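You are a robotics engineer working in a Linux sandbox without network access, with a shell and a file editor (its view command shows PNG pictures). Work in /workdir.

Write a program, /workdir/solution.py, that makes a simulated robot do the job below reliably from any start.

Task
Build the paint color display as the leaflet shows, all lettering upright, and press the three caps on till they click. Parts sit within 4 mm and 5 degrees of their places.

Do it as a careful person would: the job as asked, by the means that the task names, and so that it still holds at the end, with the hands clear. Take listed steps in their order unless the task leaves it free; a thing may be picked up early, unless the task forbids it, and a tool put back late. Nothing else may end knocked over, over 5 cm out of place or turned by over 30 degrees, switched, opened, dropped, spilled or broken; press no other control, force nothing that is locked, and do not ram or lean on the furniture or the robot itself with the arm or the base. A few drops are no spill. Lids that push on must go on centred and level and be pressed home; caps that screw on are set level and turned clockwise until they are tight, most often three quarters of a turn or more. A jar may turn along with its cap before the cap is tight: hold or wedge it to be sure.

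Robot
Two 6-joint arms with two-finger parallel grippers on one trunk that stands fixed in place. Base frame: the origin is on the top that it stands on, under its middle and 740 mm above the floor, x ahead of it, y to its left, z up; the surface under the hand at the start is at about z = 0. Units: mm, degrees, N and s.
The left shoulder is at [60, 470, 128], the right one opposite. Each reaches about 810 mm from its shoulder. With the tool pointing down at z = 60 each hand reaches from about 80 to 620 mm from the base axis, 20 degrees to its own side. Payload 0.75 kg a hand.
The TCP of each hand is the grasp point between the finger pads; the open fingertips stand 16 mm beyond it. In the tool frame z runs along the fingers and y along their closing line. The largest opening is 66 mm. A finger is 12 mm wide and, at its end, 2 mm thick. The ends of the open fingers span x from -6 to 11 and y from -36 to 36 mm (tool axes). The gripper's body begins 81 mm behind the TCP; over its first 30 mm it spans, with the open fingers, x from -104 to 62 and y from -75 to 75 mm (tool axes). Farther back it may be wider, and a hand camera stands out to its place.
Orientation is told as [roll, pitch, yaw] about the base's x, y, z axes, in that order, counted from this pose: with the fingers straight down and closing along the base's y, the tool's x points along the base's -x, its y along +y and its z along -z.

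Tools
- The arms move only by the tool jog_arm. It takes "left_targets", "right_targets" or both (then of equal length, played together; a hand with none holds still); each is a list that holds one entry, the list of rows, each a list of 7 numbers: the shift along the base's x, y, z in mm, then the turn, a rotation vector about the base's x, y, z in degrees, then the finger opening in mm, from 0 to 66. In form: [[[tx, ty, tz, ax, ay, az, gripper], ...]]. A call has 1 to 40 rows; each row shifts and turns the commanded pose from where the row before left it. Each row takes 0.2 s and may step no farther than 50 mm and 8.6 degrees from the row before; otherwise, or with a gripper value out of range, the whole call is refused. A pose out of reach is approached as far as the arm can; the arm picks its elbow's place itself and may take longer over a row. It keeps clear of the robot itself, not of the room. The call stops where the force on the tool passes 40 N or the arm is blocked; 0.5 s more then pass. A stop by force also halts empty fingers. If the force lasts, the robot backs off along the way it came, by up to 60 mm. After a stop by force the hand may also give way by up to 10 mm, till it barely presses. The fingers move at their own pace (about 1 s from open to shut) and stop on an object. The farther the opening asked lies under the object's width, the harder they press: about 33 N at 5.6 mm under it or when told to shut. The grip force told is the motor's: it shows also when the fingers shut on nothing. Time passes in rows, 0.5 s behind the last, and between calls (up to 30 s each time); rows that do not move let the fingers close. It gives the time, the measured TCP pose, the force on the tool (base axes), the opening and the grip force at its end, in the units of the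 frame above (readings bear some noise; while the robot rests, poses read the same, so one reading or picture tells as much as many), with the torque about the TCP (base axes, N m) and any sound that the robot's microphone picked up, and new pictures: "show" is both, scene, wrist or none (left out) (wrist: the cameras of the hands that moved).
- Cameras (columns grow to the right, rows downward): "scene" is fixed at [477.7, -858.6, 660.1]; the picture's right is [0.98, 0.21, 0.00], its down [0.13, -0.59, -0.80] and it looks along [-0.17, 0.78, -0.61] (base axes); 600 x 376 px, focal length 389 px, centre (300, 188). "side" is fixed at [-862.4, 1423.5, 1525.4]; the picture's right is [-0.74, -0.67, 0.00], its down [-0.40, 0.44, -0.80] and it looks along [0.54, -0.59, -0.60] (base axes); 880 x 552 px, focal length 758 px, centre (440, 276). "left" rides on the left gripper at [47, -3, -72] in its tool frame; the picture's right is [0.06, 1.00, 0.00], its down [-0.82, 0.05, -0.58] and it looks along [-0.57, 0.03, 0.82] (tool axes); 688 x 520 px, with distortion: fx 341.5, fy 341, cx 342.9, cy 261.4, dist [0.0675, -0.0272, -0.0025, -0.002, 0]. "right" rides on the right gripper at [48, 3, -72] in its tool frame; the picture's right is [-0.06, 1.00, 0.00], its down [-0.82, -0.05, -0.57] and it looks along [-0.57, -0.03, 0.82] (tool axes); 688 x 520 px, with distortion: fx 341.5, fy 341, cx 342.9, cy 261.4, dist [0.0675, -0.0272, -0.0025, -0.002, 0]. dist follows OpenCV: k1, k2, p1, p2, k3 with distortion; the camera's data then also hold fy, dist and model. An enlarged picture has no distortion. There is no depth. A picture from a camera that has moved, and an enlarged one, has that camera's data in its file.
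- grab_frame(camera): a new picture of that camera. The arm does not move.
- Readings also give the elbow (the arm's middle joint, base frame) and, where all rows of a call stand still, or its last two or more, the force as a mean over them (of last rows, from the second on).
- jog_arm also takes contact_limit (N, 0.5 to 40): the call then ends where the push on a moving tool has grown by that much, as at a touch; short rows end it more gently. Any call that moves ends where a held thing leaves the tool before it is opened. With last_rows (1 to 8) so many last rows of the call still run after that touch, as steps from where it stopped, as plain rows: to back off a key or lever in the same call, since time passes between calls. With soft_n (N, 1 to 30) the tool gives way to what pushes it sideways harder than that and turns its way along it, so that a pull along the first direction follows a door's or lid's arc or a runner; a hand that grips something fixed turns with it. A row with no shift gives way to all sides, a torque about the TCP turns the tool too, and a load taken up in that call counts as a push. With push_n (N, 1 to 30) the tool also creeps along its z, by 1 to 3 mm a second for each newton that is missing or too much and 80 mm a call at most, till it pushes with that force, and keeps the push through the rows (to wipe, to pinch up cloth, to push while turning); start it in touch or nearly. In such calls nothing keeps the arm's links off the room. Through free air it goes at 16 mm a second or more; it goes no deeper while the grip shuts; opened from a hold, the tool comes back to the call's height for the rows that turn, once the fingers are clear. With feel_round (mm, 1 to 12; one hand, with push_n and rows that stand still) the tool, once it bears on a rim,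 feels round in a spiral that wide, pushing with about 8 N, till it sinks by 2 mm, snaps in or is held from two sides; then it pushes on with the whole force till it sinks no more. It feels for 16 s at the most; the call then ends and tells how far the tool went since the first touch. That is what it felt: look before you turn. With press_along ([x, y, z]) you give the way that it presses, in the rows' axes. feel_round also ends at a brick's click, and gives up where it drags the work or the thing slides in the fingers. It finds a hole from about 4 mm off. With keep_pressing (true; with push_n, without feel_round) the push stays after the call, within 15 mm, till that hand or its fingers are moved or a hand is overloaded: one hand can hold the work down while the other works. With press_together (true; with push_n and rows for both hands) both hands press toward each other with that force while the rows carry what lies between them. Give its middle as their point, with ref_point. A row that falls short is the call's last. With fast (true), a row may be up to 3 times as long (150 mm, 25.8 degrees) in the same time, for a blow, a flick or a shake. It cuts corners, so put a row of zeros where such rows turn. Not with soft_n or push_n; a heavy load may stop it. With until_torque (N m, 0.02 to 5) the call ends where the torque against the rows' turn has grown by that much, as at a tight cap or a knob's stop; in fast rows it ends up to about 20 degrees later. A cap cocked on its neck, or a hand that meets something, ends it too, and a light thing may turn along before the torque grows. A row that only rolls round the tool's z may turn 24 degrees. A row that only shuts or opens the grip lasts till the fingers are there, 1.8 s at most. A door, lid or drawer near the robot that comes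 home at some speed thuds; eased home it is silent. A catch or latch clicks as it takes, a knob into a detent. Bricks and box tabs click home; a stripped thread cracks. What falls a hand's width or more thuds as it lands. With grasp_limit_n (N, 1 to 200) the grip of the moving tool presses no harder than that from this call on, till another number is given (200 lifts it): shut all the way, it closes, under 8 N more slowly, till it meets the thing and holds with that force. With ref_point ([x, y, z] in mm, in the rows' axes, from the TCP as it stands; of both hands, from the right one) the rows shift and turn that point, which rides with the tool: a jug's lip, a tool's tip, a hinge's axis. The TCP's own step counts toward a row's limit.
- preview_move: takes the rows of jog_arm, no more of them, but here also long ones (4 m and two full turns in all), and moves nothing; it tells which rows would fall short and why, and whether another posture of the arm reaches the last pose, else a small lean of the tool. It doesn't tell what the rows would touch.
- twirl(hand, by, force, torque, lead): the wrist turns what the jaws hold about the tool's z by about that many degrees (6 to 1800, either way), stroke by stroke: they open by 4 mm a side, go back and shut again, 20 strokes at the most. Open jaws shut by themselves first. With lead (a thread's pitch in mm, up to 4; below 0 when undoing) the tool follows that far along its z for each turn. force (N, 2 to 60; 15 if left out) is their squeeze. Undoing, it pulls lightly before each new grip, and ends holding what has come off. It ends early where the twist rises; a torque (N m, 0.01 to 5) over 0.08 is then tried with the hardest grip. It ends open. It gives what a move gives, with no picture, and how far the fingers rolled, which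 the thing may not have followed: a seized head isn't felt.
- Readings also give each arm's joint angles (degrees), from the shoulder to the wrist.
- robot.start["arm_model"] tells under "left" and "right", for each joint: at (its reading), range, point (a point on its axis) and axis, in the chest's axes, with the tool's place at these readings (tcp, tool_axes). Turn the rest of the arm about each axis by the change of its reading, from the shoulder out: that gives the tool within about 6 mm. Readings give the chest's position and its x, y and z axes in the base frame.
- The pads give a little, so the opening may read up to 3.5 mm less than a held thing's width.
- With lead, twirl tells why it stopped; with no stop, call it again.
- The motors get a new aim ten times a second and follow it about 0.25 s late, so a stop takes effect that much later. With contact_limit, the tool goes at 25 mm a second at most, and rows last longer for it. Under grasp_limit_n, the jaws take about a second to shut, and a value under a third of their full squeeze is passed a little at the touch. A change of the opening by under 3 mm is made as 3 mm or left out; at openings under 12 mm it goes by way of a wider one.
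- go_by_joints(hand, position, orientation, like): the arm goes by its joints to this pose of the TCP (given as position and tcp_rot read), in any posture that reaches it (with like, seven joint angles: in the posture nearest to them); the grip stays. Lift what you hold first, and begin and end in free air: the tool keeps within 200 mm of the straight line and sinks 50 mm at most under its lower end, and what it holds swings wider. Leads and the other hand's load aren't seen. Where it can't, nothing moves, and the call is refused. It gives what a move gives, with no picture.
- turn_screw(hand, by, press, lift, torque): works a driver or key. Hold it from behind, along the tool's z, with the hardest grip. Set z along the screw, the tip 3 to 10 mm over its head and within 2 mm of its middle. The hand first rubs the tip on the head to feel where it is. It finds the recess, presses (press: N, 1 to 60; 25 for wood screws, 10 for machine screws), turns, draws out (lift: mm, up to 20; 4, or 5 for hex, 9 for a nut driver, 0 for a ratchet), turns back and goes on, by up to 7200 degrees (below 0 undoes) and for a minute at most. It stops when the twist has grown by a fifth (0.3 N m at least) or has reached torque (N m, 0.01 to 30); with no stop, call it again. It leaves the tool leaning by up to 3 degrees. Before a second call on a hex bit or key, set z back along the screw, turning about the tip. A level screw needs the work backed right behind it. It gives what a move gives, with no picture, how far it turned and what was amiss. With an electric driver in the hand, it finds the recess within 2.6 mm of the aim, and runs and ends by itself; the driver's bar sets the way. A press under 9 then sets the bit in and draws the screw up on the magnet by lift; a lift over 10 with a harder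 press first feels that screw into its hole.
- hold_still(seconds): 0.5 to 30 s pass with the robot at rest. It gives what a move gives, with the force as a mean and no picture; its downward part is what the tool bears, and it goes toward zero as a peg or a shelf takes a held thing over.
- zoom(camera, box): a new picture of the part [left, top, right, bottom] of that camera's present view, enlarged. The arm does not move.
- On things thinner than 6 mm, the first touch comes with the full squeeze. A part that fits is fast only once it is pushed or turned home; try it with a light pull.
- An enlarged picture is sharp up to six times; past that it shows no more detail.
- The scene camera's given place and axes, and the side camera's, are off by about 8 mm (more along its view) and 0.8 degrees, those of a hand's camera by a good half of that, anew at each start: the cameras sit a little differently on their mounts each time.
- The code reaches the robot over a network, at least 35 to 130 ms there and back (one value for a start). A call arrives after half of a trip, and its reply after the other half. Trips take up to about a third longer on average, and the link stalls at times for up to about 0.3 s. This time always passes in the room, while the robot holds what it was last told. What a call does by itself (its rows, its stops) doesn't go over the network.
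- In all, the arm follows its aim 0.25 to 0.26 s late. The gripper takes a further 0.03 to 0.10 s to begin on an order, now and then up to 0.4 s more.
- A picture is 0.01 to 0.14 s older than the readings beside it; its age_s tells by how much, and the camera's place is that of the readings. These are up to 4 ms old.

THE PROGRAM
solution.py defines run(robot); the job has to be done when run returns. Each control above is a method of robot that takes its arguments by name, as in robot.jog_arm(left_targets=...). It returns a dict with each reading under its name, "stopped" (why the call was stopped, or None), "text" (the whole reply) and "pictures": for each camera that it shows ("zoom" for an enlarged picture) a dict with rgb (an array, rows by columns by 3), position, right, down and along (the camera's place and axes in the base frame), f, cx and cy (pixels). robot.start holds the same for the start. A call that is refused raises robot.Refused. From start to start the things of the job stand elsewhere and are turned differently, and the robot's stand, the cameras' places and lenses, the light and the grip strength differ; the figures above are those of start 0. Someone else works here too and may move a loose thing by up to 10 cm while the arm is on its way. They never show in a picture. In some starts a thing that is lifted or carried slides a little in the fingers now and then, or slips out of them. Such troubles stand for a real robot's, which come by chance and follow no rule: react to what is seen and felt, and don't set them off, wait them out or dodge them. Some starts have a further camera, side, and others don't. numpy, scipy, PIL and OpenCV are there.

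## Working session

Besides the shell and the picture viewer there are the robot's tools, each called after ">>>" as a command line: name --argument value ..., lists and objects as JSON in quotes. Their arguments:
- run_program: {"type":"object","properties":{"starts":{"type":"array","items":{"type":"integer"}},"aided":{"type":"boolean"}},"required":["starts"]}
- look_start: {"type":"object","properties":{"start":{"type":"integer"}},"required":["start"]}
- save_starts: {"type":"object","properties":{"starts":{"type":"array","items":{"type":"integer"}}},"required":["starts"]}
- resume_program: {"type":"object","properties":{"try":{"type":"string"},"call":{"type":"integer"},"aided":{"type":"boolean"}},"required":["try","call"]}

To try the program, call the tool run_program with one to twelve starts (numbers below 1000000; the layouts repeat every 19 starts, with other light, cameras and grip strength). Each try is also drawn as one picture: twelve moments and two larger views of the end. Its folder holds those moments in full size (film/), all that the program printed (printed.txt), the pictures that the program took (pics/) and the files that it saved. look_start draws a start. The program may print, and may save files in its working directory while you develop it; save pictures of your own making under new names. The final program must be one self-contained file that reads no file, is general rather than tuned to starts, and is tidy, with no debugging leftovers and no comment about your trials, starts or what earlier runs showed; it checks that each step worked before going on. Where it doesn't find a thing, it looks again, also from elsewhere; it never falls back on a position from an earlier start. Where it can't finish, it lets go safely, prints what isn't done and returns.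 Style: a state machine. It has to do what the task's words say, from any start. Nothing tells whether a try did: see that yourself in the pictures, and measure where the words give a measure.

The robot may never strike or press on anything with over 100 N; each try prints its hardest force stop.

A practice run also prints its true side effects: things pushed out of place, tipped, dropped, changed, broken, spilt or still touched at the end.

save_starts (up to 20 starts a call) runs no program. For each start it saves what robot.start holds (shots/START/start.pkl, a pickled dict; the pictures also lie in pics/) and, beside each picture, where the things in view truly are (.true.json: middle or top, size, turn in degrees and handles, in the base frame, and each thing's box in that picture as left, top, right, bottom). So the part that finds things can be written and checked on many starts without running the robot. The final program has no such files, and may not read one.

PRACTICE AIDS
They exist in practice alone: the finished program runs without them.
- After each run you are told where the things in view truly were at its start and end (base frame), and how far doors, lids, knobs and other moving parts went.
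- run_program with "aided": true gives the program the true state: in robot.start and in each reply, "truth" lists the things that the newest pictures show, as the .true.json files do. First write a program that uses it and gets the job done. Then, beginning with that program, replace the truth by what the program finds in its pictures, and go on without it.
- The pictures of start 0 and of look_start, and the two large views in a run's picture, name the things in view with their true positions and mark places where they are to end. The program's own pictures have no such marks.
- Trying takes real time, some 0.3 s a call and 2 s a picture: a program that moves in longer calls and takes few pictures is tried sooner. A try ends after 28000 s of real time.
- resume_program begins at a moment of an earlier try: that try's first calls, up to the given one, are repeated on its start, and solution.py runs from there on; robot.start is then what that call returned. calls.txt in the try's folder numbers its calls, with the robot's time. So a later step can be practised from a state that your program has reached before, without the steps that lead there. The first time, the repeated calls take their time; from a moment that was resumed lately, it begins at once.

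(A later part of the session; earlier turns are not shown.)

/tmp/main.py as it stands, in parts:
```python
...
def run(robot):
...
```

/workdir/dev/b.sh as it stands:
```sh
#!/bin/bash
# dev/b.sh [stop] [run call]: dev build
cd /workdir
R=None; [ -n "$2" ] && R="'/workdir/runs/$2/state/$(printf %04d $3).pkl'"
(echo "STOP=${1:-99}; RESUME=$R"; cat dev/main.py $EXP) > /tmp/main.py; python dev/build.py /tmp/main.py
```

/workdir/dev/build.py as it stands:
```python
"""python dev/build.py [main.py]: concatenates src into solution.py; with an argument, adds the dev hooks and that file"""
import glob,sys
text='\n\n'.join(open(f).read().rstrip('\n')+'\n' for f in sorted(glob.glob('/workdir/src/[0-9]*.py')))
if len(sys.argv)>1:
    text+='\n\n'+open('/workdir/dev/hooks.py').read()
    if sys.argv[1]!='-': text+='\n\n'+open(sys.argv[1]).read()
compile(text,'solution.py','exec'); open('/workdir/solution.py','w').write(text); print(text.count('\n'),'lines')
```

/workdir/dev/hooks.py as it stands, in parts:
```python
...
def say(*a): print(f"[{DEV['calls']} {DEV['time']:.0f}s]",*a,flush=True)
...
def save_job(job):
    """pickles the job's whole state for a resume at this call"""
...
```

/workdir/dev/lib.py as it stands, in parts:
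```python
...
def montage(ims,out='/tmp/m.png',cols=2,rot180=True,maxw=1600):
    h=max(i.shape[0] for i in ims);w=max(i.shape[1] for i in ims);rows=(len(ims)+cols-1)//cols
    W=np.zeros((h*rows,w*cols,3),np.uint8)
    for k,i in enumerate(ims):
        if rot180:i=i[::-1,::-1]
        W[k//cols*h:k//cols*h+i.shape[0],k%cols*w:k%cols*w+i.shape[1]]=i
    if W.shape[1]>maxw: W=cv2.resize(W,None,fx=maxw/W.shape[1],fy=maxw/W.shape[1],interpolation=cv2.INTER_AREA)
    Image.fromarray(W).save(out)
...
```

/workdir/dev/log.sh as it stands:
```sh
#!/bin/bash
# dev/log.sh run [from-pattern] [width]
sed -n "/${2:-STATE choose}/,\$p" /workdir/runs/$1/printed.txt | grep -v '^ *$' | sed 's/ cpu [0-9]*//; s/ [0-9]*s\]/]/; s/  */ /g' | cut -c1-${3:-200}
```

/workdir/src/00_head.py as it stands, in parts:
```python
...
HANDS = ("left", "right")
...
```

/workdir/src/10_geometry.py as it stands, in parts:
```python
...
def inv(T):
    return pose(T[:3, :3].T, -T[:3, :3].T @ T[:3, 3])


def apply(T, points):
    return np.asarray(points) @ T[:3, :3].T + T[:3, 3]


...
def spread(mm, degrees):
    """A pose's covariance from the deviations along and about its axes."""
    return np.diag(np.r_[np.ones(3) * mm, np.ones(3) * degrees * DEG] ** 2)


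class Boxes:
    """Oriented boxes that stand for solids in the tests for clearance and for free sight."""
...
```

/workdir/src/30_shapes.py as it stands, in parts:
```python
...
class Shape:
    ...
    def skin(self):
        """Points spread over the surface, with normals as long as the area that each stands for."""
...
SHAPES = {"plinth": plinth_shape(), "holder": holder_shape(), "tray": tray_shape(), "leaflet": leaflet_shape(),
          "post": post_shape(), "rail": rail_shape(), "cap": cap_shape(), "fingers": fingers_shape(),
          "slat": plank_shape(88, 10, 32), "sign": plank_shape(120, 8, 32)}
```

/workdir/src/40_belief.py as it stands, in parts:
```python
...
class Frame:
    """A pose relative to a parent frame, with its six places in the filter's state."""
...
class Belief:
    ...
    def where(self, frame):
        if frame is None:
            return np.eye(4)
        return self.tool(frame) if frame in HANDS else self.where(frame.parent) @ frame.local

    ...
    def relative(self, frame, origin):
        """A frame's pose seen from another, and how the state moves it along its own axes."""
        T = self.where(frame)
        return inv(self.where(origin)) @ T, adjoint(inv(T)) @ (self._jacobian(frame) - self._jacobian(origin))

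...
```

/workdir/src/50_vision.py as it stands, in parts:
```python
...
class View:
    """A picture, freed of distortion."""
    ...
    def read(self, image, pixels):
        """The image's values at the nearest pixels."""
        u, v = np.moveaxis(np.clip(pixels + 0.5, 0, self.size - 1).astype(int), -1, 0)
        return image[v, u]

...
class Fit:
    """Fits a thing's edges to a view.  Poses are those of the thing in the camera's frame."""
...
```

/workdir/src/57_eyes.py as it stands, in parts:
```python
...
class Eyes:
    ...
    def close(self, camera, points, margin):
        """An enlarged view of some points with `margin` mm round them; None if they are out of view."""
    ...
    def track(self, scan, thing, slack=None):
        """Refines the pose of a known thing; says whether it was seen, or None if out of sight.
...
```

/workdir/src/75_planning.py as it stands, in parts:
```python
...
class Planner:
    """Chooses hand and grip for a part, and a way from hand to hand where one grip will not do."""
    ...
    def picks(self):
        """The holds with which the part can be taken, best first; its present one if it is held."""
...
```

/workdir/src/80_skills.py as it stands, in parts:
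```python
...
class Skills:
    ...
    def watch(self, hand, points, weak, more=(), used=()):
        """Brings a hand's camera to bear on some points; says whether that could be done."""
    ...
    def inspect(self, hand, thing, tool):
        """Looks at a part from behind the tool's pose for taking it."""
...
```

```bash
cd /workdir; dev/log.sh 023_start18 "STATE" 300 | grep -v TRUTH
```

```text
[558] STATE pick 12 cap cap 1.1 Lx0p30 seat 
[565] pic564 left f342 left:0.98/0.1 holder:0.64/1.1/1.7mm cap:0.68/1.5/0.8mm cap:0.70/0.4/0.1mm
[572] pic565 left f1467 cap:0.52/0.2/0.1mm
[572] STATE choose 12 cap
[572] STATE insert 12 cap cap 0.5 Lx-0p30 seat 
[578] pic575 scene f3083 !plinth:0.23/0.1/0.0mm rail:0.74/0.5/0.2mm post:0.61/0.3/0.1mm post:0.79/0.1/0.0mm
[581] pic578 right f1259 rail:0.81/0.8/0.5mm post:0.58/1.6/1.2mm cap:0.74/0.3/0.5mm
[583] pic581 right f1230 rail:0.71/1.2/1.1mm post:0.67/1.0/0.2mm cap:0.78/0.3/0.2mm
[591] aligned 0.27 h 5.2 sd [0.57 0.82 0.5 ]
[592] swung: depth 8.4
[593] pic583 right f1297 rail:0.66/1.2/0.1mm post:0.79/0.5/0.1mm cap:0.82/0.2/0.3mm
[593] seen: depth 8.2 [ 1.07 -1. 2.78 1.6 1.85 -0.06]
[594] down: height 2.3 release 0.0
[596] SOUND heard snap
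[599] pic593 right f1333 rail:0.64/1.2/0.2mm post:0.74/0.3/0.1mm cap:0.75/1.5/0.5mm
[599] STATE choose 13 cap
[599] STATE pick 13 cap cap 0.8 Rx0p30 seat 
[603] pic602 right f342 plinth:0.49/0.3/0.4mm leaflet:0.99/0.1/0.1mm post:0.54/0.5/0.3mm black:0.69/0.7/0.4mm cap:0.63/2.3/1.2mm cap:0.67/0.7/0.3mm
[609] pic603 right f1480 !cap:0.46/0.6/0.1mm
[609] STATE choose 13 cap
[609] STATE insert 13 cap cap 0.2 Rx0p30 seat 
[616] pic612 scene f3083 plinth:0.85/0.2/0.0mm !rail:0.44/1.5/0.4mm post:0.73/0.1/0.0mm post:0.71/0.5/0.0mm cap:0.80/0.8/1.2mm
[619] pic616 left f1114 rail:0.81/0.7/0.4mm post:0.62/1.1/1.3mm cap:0.81/0.6/0.7mm
[622] pic619 left f1242 rail:0.62/1.1/1.2mm post:0.66/0.2/0.1mm post:0.64/1.7/0.8mm cap:0.75/0.6/0.1mm
[627] aligned 0.32 h 7.2 sd [0.45 0.42 0.5 ]
[628] swung: depth 6.4
[629] pic622 left f1320 rail:0.50/0.5/0.1mm post:0.56/0.5/0.1mm post:0.75/0.4/0.1mm cap:0.74/0.3/0.1mm
[629] seen: depth 6.5 [ 1.85 0.43 4.45 -0.23 1.51 -0.09]
[630] down: height 1.8 release 0.0
[632] SOUND heard snap
[635] pic629 left f1384 rail:0.49/0.7/0.2mm !post:0.37/1.2/0.3mm post:0.66/0.1/0.0mm cap:0.82/0.7/0.3mm
[635] STATE choose 14 cap
[635] STATE pick 14 cap cap 0.5 Rx0p15 seat 
[641] pic640 right f342 holder:0.73/1.3/1.1mm sign:0.75/1.0/0.4mm cap:0.91/1.3/0.6mm cap:0.92/0.2/0.0mm
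[647] pic641 right f1409 cap:0.62/0.3/0.1mm
[647] STATE choose 14 cap
[647] STATE insert 14 cap cap 0.3 Rx0p15 seat 
[653] pic650 scene f3099 rail:0.63/1.2/0.2mm post:0.84/0.1/0.0mm cap:0.73/0.6/0.7mm
[656] pic653 left f1098 rail:0.82/0.8/0.6mm !post:0.15/0.3/0.1mm cap:0.92/0.2/1.2mm
[665] pic656 left f1247 rail:0.73/1.1/1.3mm !post:0.14/0.8/0.2mm cap:0.87/0.1/0.1mm
[665] aligned 0.41 h 6.3 sd [0.47 0.33 0.29]
[666] swung: depth 8.3
[667] pic665 left f1294 rail:0.75/0.3/0.1mm !post:0.12/0.4/0.1mm cap:0.83/0.8/0.3mm
[667] seen: depth 8.1 [ 1.45 0.61 2.89 -0.71 1.14 -0.01]
[668] down: height 2.2 release 0.0
[670] SOUND heard snap
[673] pic667 left f1334 !rail:0.13/1.3/0.1mm !post:0.04/0.0/0.0mm cap:0.84/0.9/0.3mm
[673] STATE choose 15 sign
[673] STATE pick 15 sign sign 1.8 Rx-55p60 seat 
[679] pic678 right f342 right:0.84/0.1 tray:0.49/0.7/2.6mm holder:0.53/0.1/0.1mm !leaflet:0.42/0.3/0.2mm !sign:0.47/2.0/1.2mm !leaflet:0.42/0.3/0.2mm !sign:0.47/2.0/1.2mm
the sign is not where it was
[679] pic679 right f1022 !sign:0.28/1.6/1.0mm
[679] END 206s wall
```

View /workdir/runs/023_start18/film.png

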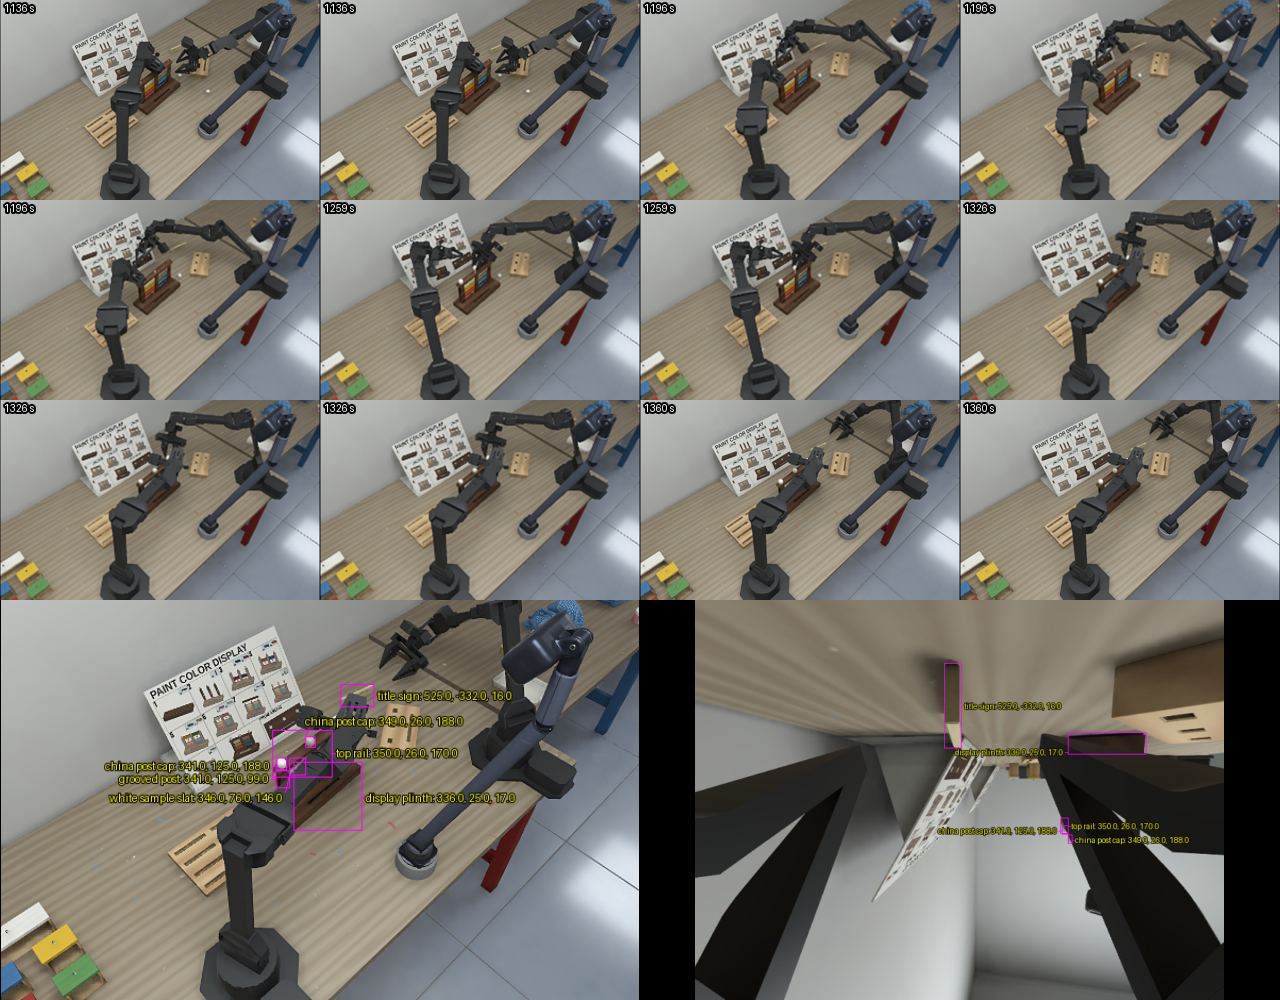

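```bash
cd /workdir; ls runs; du -sh runs; df -h /workdir | tail -1; ls runs/*start12/pics | head -50 | tr '\n' ' '; cat dev/mkbel.py | head -40
```

```text
002_start1
003_start0
004_start0
005_start0
005_start19
005_start38
006_start0
007_start3
008_start1
008_start104
008_start12
008_start13
008_start15
008_start16
008_start218
008_start5
008_start6
008_start8
009_start4
010_start4
011_start4
012_start4
013_start4
014_start12
014_start9
015_start10
015_start12
016_start4
017_start4
018_start18
019_start18
020_start18
021_start18
022_start18
023_start18
1.1G	runs
/dev/vda        252G  2.8G   79G   4% /
runs/008_start12/pics: 000_left.json 000_left.png 000_right.json 000_right.png 000_scene.json 000_scene.png 000_side.json 000_side.png 006_right.json 006_right.png 009_right.json 009_right.png 012_right.json 012_right.png 016_right.json 016_right.png 020_right.json 020_right.png 023_right.json 023_right.png 027_right.json 027_right.png 030_right.json 030_right.png 034_left.json 034_left.png 037_left.json 037_left.png 040_left.json 040_left.png 044_left.json 044_left.png 048_left.json 048_left.png 051_left.json 051_left.png 055_left.json 055_left.png 058_left.json 058_left.png 059_scene.json 059_scene.png 060_side.json 060_side.png  runs/014_start12/pics: 000_left.json 000_left.png 000_right.json """offline beliefs for the planner: fixtures from the fixed cameras, the rest from the truth"""
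exec(open('/workdir/dev/lib.py').read())
NAMES=[('plinth','plinth'),('tray','tray'),('holder','holder'),('leaflet','leaflet')]+[('post','post')]*3+[('rail','rail'),('sign','sign')]+[(c,'slat') for c in 'red black orange blue yellow green white pink'.split()]+[('cap','cap')]*3
exec(open('/workdir/dev/hooks.py').read().split('def dump_belief')[1].join(['def dump_belief','']))
import os; os.makedirs('/workdir/dev/bel',exist_ok=True)
for s in range(19):
    st=start_of(s); b=Belief(st)
    for n,k in NAMES: b.add(n,k)
    class R: start=st
    e=Eyes(R,b); tr=truth_of(s)
    for t in b.things:
        c=[x for x in tr if kind_of(x)==t.kind and (t.kind!='slat' or x['name'].startswith(t.name))]
        if c: tr=[x for x in tr if x is not c[0]]; b.put(t,None,truth_pose(c[0]),spread(.5,.5))
    P=b.things[5].local; b.put(b.things[2],None,P@shift([0,-HOLDER_ROW,HOLDER_TOP-93]),spread(1,1))
    for c in('scene','side','left','right'):
        if c in b.camera:
            sc=e._scan(e.frames[c])
            for t in b.things[:3]:
                if t.known: e.track(sc,t)
            for t in(b.things[1],b.things[3]):
                if not t.known: e.discover(sc,t)
    print(s,[(t.name,np.round(t.local[:3,3]).tolist(),round(heading(t.local)/DEG)) if t.known else None for t in(b.things[1],b.things[3])])
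    dump_belief(b,f'/workdir/dev/bel/{s}.pkl')
```

```bash
cd /workdir; cat > /tmp/exp.py <<'E'
def experiment(job):
    job.state=job.state(); save_job(job); sk=job.skills; b=job.belief; out=[]
    say([ (t.name,np.round(b.where(t)[:3,3]).tolist(),round(b.where(t)[2,2],2)) if t.known else '!'+t.name for t in b.things])
    for t in b.things:
        if t.known and t.kind in('slat','sign') and (abs(b.where(t)[2,2])<.7 or t.kind=='sign'):
            T=b.where(t); hold=Planner(b,job.plinth,t).picks()[0]
            if abs(T[2,2])<.7:
                sk.inspect(hold.hand,t,T@hold.grip.tool); sc=sk.eyes.close(hold.hand,apply(b.where(t),t.shape.skin[0]),15)
                out.append((t.name,sc.view.rgb,sc.view.f,sc.view.centre,b.relative(t,b.camera[hold.hand])[0]))
            else:
                for s in(1,-1):
                    pts=apply(T,[(0,s*30,0)]); 
                    if sk.watch(hold.hand,pts,T[:3,0],used=[apply(T,(0,-s*300,200))]):
                        sc=sk.eyes.close(hold.hand,apply(b.where(t),t.shape.skin[0]),15); sk.eyes.track(sc,t)
                        out.append((t.name,sc.view.rgb,sc.view.f,sc.view.centre,b.relative(t,b.camera[hold.hand])[0]))
    pickle.dump(out,open('let.pkl','wb'))
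E
EXP=/tmp/exp.py dev/b.sh
```

```text
2079 lines
```

>>> run_program --starts '[12,15,16,5]' --aided true

```text
start 12: the program ran to its end; ended at 127 s after 86 calls; force stops 0; side effects: none; picture: runs/024_start12/film.png
truly, at the start (base frame, mm): display plinth middle [413.0, -84.0, 17.0], turned 88.0 degrees; title sign middle [277.0, -97.0, 28.0], turned 162.0 degrees; top rail middle [268.0, -132.0, 6.0], turned 90.0 degrees; grooved post middle [320.0, -309.0, 93.0], turned -90.0 degrees; grooved post middle [320.0, -375.0, 93.0], turned -90.0 degrees; grooved post middle [320.0, -441.0, 93.0], turned -90.0 degrees; red sample slat middle [240.0, 190.0, 16.0], turned 72.0 degrees; orange sample slat middle [135.0, 304.0, 16.0], turned 175.0 degrees; yellow sample slat middle [452.0, 91.0, 5.0], turned 13.0 degrees; white sample slat middle [292.0, 274.0, 22.0], turned -90.0 degrees; black sample slat middle [139.0, 159.0, 16.0], turned 96.0 degrees; blue sample slat middle [489.0, 363.0, 16.0], turned -30.0 degrees; green sample slat middle [253.0, 55.0, 16.0], turned 137.0 degrees; pink sample slat middle [552.0, 231.0, 16.0], turned 76.0 degrees; china post cap middle [129.0, -13.0, 12.0], turned -100.0 degrees; china post cap middle [518.0, -428.0, 12.0], turned -20.0 degrees
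truly, at the end (base frame, mm): display plinth middle [413.0, -84.0, 17.0], turned 88.0 degrees; title sign middle [277.0, -97.0, 28.0], turned 162.0 degrees; top rail middle [268.0, -132.0, 6.0], turned 90.0 degrees; grooved post middle [320.0, -309.0, 93.0], turned -90.0 degrees; grooved post middle [320.0, -375.0, 93.0], turned -90.0 degrees; grooved post middle [320.0, -441.0, 93.0], turned -90.0 degrees; red sample slat middle [240.0, 190.0, 16.0], turned 72.0 degrees; orange sample slat middle [135.0, 304.0, 16.0], turned 175.0 degrees; yellow sample slat middle [452.0, 91.0, 5.0], turned 13.0 degrees; white sample slat middle [292.0, 274.0, 22.0], turned -90.0 degrees; black sample slat middle [139.0, 159.0, 16.0], turned 96.0 degrees; blue sample slat middle [489.0, 363.0, 16.0], turned -30.0 degrees; green sample slat middle [253.0, 55.0, 16.0], turned 137.0 degrees; pink sample slat middle [552.0, 231.0, 16.0], turned 76.0 degrees; china post cap middle [129.0, -13.0, 12.0], turned -100.0 degrees; china post cap middle [518.0, -428.0, 12.0], turned -20.0 degrees

start 15: the program ran to its end; ended at 119 s after 81 calls; force stops 0; side effects: none; picture: runs/024_start15/film.png
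truly, at the start (base frame, mm): display plinth middle [217.0, -173.0, 17.0], turned -66.0 degrees; title sign middle [476.0, -85.0, 16.0], turned 65.0 degrees; top rail middle [181.0, 108.0, 6.0], turned 84.0 degrees; grooved post middle [430.0, -225.0, 93.0], turned -94.0 degrees; grooved post middle [426.0, -291.0, 93.0], turned -94.0 degrees; grooved post middle [422.0, -357.0, 93.0], turned -94.0 degrees; red sample slat middle [375.0, 135.0, 5.0], turned 175.0 degrees; orange sample slat middle [179.0, 337.0, 16.0], turned -16.0 degrees; yellow sample slat middle [274.0, 144.0, 16.0], turned 129.0 degrees; white sample slat middle [374.0, 450.0, 16.0], turned -40.0 degrees; black sample slat middle [484.0, 191.0, 16.0], turned 179.0 degrees; blue sample slat middle [394.0, 68.0, 16.0], turned 106.0 degrees; green sample slat middle [473.0, 371.0, 16.0], turned -85.0 degrees; pink sample slat middle [269.0, 35.0, 16.0], turned -67.0 degrees; china post cap middle [286.0, -398.0, 12.0], turned 179.0 degrees; china post cap middle [185.0, -367.0, 12.0], turned -122.0 degrees
truly, at the end (base frame, mm): display plinth middle [217.0, -173.0, 17.0], turned -66.0 degrees; title sign middle [476.0, -85.0, 16.0], turned 65.0 degrees; top rail middle [181.0, 108.0, 6.0], turned 84.0 degrees; grooved post middle [430.0, -225.0, 93.0], turned -94.0 degrees; grooved post middle [426.0, -291.0, 93.0], turned -94.0 degrees; grooved post middle [422.0, -357.0, 93.0], turned -94.0 degrees; red sample slat middle [375.0, 135.0, 5.0], turned 175.0 degrees; orange sample slat middle [179.0, 337.0, 16.0], turned -16.0 degrees; yellow sample slat middle [274.0, 144.0, 16.0], turned 129.0 degrees; white sample slat middle [374.0, 450.0, 16.0], turned -40.0 degrees; black sample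 slat middle [484.0, 191.0, 16.0], turned 179.0 degrees; blue sample slat middle [394.0, 68.0, 16.0], turned 106.0 degrees; green sample slat middle [473.0, 371.0, 16.0], turned -85.0 degrees; pink sample slat middle [269.0, 35.0, 16.0], turned -67.0 degrees; china post cap middle [286.0, -398.0, 12.0], turned 179.0 degrees; china post cap middle [185.0, -367.0, 12.0], turned -122.0 degrees

start 16: the program ran to its end; ended at 118 s after 79 calls; force stops 0; side effects: none; picture: runs/024_start16/film.png
truly, at the start (base frame, mm): display plinth middle [349.0, -6.0, 17.0], turned -76.0 degrees; title sign middle [189.0, -26.0, 4.0], turned -102.0 degrees; top rail middle [177.0, 71.0, 6.0], turned -122.0 degrees; grooved post middle [327.0, -207.0, 93.0], turned -84.0 degrees; grooved post middle [334.0, -273.0, 93.0], turned -84.0 degrees; grooved post middle [340.0, -339.0, 93.0], turned -84.0 degrees; red sample slat middle [284.0, 266.0, 22.0], turned -90.0 degrees; orange sample slat middle [326.0, 374.0, 22.0], turned -90.0 degrees; yellow sample slat middle [471.0, 310.0, 16.0], turned 37.0 degrees; white sample slat middle [294.0, 493.0, 16.0], turned -42.0 degrees; black sample slat middle [505.0, 404.0, 16.0], turned 149.0 degrees; blue sample slat middle [467.0, 86.0, 16.0], turned -101.0 degrees; green sample slat middle [173.0, 341.0, 16.0], turned 51.0 degrees; pink sample slat middle [72.0, 217.0, 16.0], turned 159.0 degrees; china post cap middle [181.0, -236.0, 12.0], turned -26.0 degrees; china post cap middle [329.0, -466.0, 12.0], turned -47.0 degrees
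truly, at the end (base frame, mm): display plinth middle [349.0, -6.0, 17.0], turned -76.0 degrees; title sign middle [189.0, -26.0, 4.0], turned -102.0 degrees; top rail middle [177.0, 71.0, 6.0], turned -122.0 degrees; grooved post middle [327.0, -207.0, 93.0], turned -84.0 degrees; grooved post middle [334.0, -273.0, 93.0], turned -84.0 degrees; grooved post middle [340.0, -339.0, 93.0], turned -84.0 degrees; red sample slat middle [284.0, 266.0, 22.0], turned -90.0 degrees; orange sample slat middle [326.0, 374.0, 22.0], turned -90.0 degrees; yellow sample slat middle [471.0, 310.0, 16.0], turned 37.0 degrees; white sample slat middle [294.0, 493.0, 16.0], turned -42.0 degrees; black sample slat middle [505.0, 404.0, 16.0], turned 149.0 degrees; blue sample slat middle [467.0, 86.0, 16.0], turned -101.0 degrees; green sample slat middle [173.0, 341.0, 16.0], turned 51.0 degrees; pink sample slat middle [72.0, 217.0, 16.0], turned 159.0 degrees; china post cap middle [181.0, -236.0, 12.0], turned -26.0 degrees; china post cap middle [329.0, -466.0, 12.0], turned -47.0 degrees

start 5: the program ran to its end; ended at 116 s after 80 calls; force stops 0; side effects: none; picture: runs/024_start5/film.png
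truly, at the start (base frame, mm): display plinth middle [398.0, -163.0, 17.0], turned -88.0 degrees; title sign middle [174.0, -246.0, 12.0], turned 102.0 degrees; top rail middle [175.0, -189.0, 6.0], turned 139.0 degrees; grooved post middle [485.0, -357.0, 93.0], turned -96.0 degrees; grooved post middle [478.0, -423.0, 93.0], turned -96.0 degrees; grooved post middle [471.0, -488.0, 93.0], turned -96.0 degrees; red sample slat middle [326.0, 336.0, 16.0], turned -106.0 degrees; orange sample slat middle [486.0, 145.0, 16.0], turned -131.0 degrees; yellow sample slat middle [205.0, -64.0, 16.0], turned -16.0 degrees; white sample slat middle [292.0, 224.0, 22.0], turned -90.0 degrees; black sample slat middle [456.0, 21.0, 16.0], turned 164.0 degrees; blue sample slat middle [141.0, 45.0, 16.0], turned 140.0 degrees; green sample slat middle [235.0, 52.0, 16.0], turned -103.0 degrees; pink sample slat middle [141.0, 130.0, 16.0], turned 134.0 degrees; china post cap middle [443.0, -564.0, 12.0], turned -169.0 degrees; china post cap middle [249.0, -325.0, 12.0], turned 94.0 degrees
truly, at the end (base frame, mm): display plinth middle [398.0, -163.0, 17.0], turned -88.0 degrees; title sign middle [174.0, -246.0, 12.0], turned 102.0 degrees; top rail middle [175.0, -189.0, 6.0], turned 139.0 degrees; grooved post middle [485.0, -357.0, 93.0], turned -96.0 degrees; grooved post middle [478.0, -423.0, 93.0], turned -96.0 degrees; grooved post middle [471.0, -488.0, 93.0], turned -96.0 degrees; red sample slat middle [326.0, 336.0, 16.0], turned -106.0 degrees; orange sample slat middle [486.0, 145.0, 16.0], turned -131.0 degrees; yellow sample slat middle [205.0, -64.0, 16.0], turned -16.0 degrees; white sample slat middle [292.0, 224.0, 22.0], turned -90.0 degrees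; black sample slat middle [456.0, 21.0, 16.0], turned 164.0 degrees; blue sample slat middle [141.0, 45.0, 16.0], turned 140.0 degrees; green sample slat middle [235.0, 52.0, 16.0], turned -103.0 degrees; pink sample slat middle [141.0, 130.0, 16.0], turned 134.0 degrees; china post cap middle [443.0, -564.0, 12.0], turned -169.0 degrees; china post cap middle [249.0, -325.0, 12.0], turned 94.0 degrees
```

```bash
cd /workdir; for s in 12 15 16 5; do grep -E "^\[[0-9]+ [0-9]+s\] \[\(|Trace|Error" runs/024_start$s/printed.txt | sed 's/np.float64//g; s/\.0,/,/g; s/\.0\]/]/g; s/ //g' | cut -c1-700; done; cat > /tmp/l1.py <<'E'
exec(open('/workdir/dev/lib.py').read())
ims=[]
for s in (12,15,16,5):
  for name,rgb,f,c,T in pickle.load(open(f'/workdir/runs/024_start{s}/let.pkl','rb')):
    L,th,_=SHAPES['sign' if name=='sign' else 'slat'].size; side=np.sign(inv(T)[1,3])
    u,v=np.meshgrid(np.arange(-62,62,.2),np.arange(19,-19,-.2))
    P=apply(T,np.stack([-side*u,side*th/2+0*u,v],-1)); px=(P[...,:2]/P[...,2:]*f+c).astype(np.float32)
    im=np.clip(cv2.remap(rgb,px,None,cv2.INTER_LINEAR)*1.2,0,255).astype(np.uint8); cv2.putText(im,f'{s} {name} {side}',(3,12),0,.45,(255,0,255)); ims.append(im)
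montage(ims,cols=2,rot180=False)
E
python /tmp/l1.py
```

```text
[75106s][('plinth',[408,-87,17],(1.0)),('tray',[352,218,8],(1.0)),('holder',[290,-378,14],(1.0)),('leaflet',[554,-219,44],(1.0)),('rail',[263,-135,7],(1.0)),('post',[315,-312,93],(1.0)),('post',[314,-378,93],(1.0)),('post',[314,-445,93],(1.0)),('sign',[272,-99,29],(1.0)),('red',[236,189,17],(1.0)),('black',[135,158,17],(1.0)),('orange',[131,303,17],(1.0)),('blue',[486,361,17],(1.0)),('yellow',[449,88,5],(0.0)),('green',[249,52,17],(1.0)),('white',[288,272,23],(1.0)),('pink',[548,228,17],(1.0)),('cap',[125,-15,11],(1.0)),('cap',[511,-433,11],(1.0)),('cap',[450,-330,11],(1.0))]
[75108s][('plinth',[218,-172,17],(1.0)),('tray',[357,271,8],(1.0)),('holder',[404,-289,14],(1.0)),('leaflet',[571,-75,44],(1.0)),('rail',[183,108,6],(1.0)),('post',[376,-353,93],(1.0)),('post',[380,-287,93],(1.0)),('post',[384,-221,93],(1.0)),('sign',[478,-84,17],(1.0)),('red',[378,136,6],(-0.02)),('black',[486,193,17],(1.0)),('orange',[181,339,16],(1.0)),('blue',[396,69,17],(1.0)),('yellow',[276,145,16],(1.0)),('green',[475,372,17],(1.0)),('white',[377,452,17],(1.0)),('pink',[271,36,16],(1.0)),('cap',[187,-367,11],(1.0)),('cap',[288,-398,11],(1.0)),('cap',[319,-486,12],(1.0))]
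Traceback(mostrecentcalllast):
IndexError:listindexoutofrange
[74108s][('plinth',[352,-5,17],(1.0)),('tray',[308,321,8],(1.0)),('holder',[313,-274,14],(1.0)),('leaflet',[530,-113,44],(1.0)),('rail',[181,72,6],(1.0)),('post',[331,-206,94],(1.0)),('post',[337,-272,94],(1.0)),('post',[344,-338,93],(1.0)),('sign',[192,-26,4],(-0.01)),('red',[287,267,22],(1.0)),('black',[508,406,17],(1.0)),('orange',[329,376,23],(1.0)),('blue',[471,87,16],(1.0)),('yellow',[474,311,17],(1.0)),('green',[176,343,18],(1.0)),('white',[297,495,17],(1.0)),('pink',[75,218,16],(1.0)),('cap',[183,-235,11],(1.0)),('cap',[89,-214,11],(1.0)),('cap',[333,-465,11],(1.0))]
[75108s][('plinth',[399,-159,17],(1.0)),('tray',[351,174,8],(1.0)),('holder',[457,-416,14],(1.0)),('leaflet',[567,-250,44],(1.0)),('rail',[175,-187,6],(1.0)),('post',[488,-353,93],(1.0)),('post',[482,-418,93],(1.0)),('post',[476,-484,93],(1.0)),('sign',[175,-244,12],(0.08)),('red',[320,340,17],(1.0)),('black',[454,27,16],(1.0)),('orange',[482,151,17],(1.0)),('blue',[138,47,16],(1.0)),('yellow',[204,-62,16],(1.0)),('green',[232,55,17],(1.0)),('white',[288,228,22],(1.0)),('pink',[138,132,16],(1.0)),('cap',[251,-323,11],(1.0)),('cap',[448,-560,11],(1.0)),('cap',[346,-559,12],(1.0))]Traceback (most recent call last):
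  File "/tmp/l1.py", line 4, in <module>
    for name,rgb,f,c,T in pickle.load(open(f'/workdir/runs/024_start{s}/let.pkl','rb')):
                                      ~~~~^^^^^^^^^^^^^^^^^^^^^^^^^^^^^^^^^^^^^^^^^^^^
FileNotFoundError: [Errno 2] No such file or directory: '/workdir/runs/024_start15/let.pkl'
```

View /tmp/m.png

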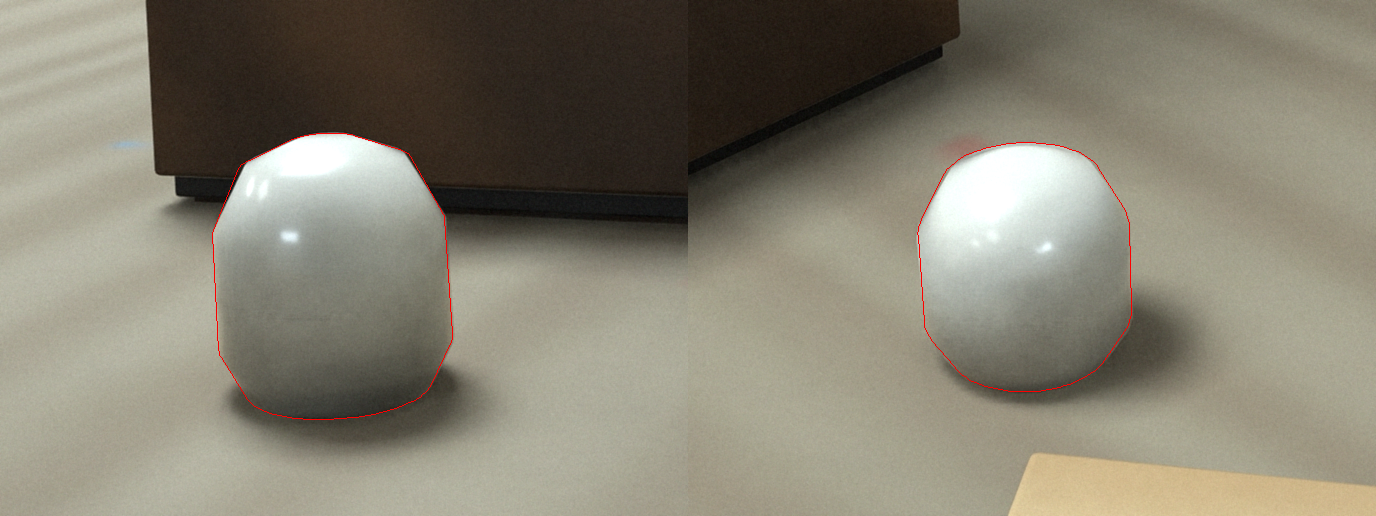

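```bash
cd /workdir; sed -i 's/(12,15,16,5)/(12,16,5)/' /tmp/l1.py; python /tmp/l1.py
```

```text
(no output)
```

View /tmp/m.png

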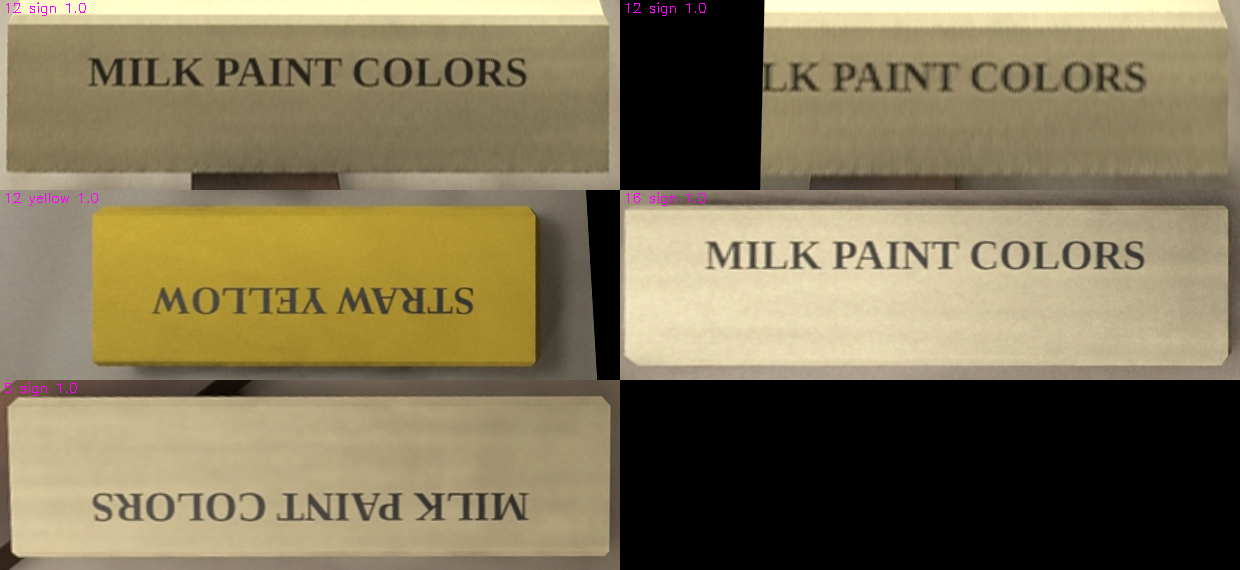

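```bash
cd /workdir; cat > /tmp/pe.py <<'E'
exec(open('/workdir/dev/lib.py').read())
kind=sys.argv[1]; st=collections.defaultdict(list); sups=[]
for fn in sorted(glob.glob('/workdir/runs/02[0-3]*/raw/*.pkl')+glob.glob('/workdir/runs/01[6-9]*/raw/*.pkl')):
    cam,f,c,jpg,raw=pickle.load(open(fn,'rb'))
    if cam not in HANDS: continue
    v=None
    for name,k,T,sup,ok,scr in raw:
        if k!=kind or not ok: continue
        v=v or View(cam,dict(rgb=cv2.imdecode(jpg,1),f=f,cx=c[0],cy=c[1]))
        F=Fit.__new__(Fit); F.view=v; F.pose=F.expected=T; F.thing=Frame(name,None,T,None,k); F.screens=Boxes(*scr); F.prior=spread(.3,.2); F.mask=np.ones(v.valid.shape,bool)
        if not F.run(): continue
        sups.append(F.support); sc=f/np.linalg.norm(T[:3,3])
        for e,m,d,o in zip(F.edge,F.match,F.miss,F.outward): st[e].append((m,d/sc*(o if o else np.nan),o!=0))
print(len(sups),np.mean(sups))
E=SHAPES[kind].edges
for e in sorted(st):
    a=np.array(st[e]); s=a[:,2]>0
    print(e,(np.round(E[e][:6],1).tolist() if e<len(E) else 'round'),'sil',s.sum(),f'{a[s,0].mean():.2f} {np.median(a[s,1]):.2f}' if s.any() else '','inner',(~s).sum(),f'{a[~s,0].mean():.2f}' if (~s).any() else '')
E
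python /tmp/pe.py post | sed 's/\.0//g'
```

```text
73 0.6313194071209097
0 [-12, -11, -65, 12, -11, -65] sil 96 0.77 -04 inner 0 
1 [-12, -11, 65, 12, -11, 65] sil 179 0.81 -01 inner 289 0.67
2 [-12, -5.7, -65, 12, -5.7, -65] sil 8 0.16 -0.44 inner 0 
3 [-12, -5.7, 65, 12, -5.7, 65] sil 289 0.23 02 inner 140 0.35
4 [-12, -11, -65, -12, -5.7, -65] sil 19 0.44 -07 inner 0 
5 [12, -11, -65, 12, -5.7, -65] sil 6 0.70 02 inner 0 
6 [-12, -11, 65, -12, -5.7, 65] sil 18 0.81 03 inner 65 0.59
7 [12, -11, 65, 12, -5.7, 65] sil 65 0.72 -08 inner 16 0.86
8 [-12, -11, -65, -12, -11, 65] sil 272 0.66 -0.17 inner 686 0.87
9 [-12, -5.7, -65, -12, -5.7, 65] sil 744 0.39 0.31 inner 116 0.40
10 [12, -11, -65, 12, -11, 65] sil 868 0.67 -0.11 inner 49 0.42
11 [12, -5.7, -65, 12, -5.7, 65] sil 54 0.58 07 inner 121 0.80
13 [-12, 5.7, 65, 12, 5.7, 65] sil 211 0.36 -0.11 inner 146 0.42
14 [-12, 11, -65, 12, 11, -65] sil 19 0.79 -0.12 inner 0 
15 [-12, 11, 65, 12, 11, 65] sil 184 0.84 09 inner 209 0.85
16 [-12, 5.7, -65, -12, 11, -65] sil 6 0.30 0.53 inner 0 
18 [-12, 5.7, 65, -12, 11, 65] sil 24 0.65 -08 inner 51 0.70
19 [12, 5.7, 65, 12, 11, 65] sil 34 0.92 -04 inner 16 0.83
20 [-12, 5.7, -65, -12, 5.7, 65] sil 534 0.57 0.14 inner 323 0.38
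21 [-12, 11, -65, -12, 11, 65] sil 510 0.72 -0.12 inner 500 0.87
22 [12, 5.7, -65, 12, 5.7, 65] sil 195 0.68 0.12 inner 11 0.46
23 [12, 11, -65, 12, 11, 65] sil 514 0.75 -0.15 inner 127 0.58
25 [-9, -6, -65, 9, -6, -65] sil 3 0.57 02 inner 0 
31 [9, -6, -65, 9, 6, -65] sil 0  inner 11 06
36 round sil 413 0.55 02 inner 0 
37 round sil 500 0.55 01 inner 0 
38 round sil 520 0.64 -00 inner 0 
39 round sil 449 0.59 0.10 inner 0 
```

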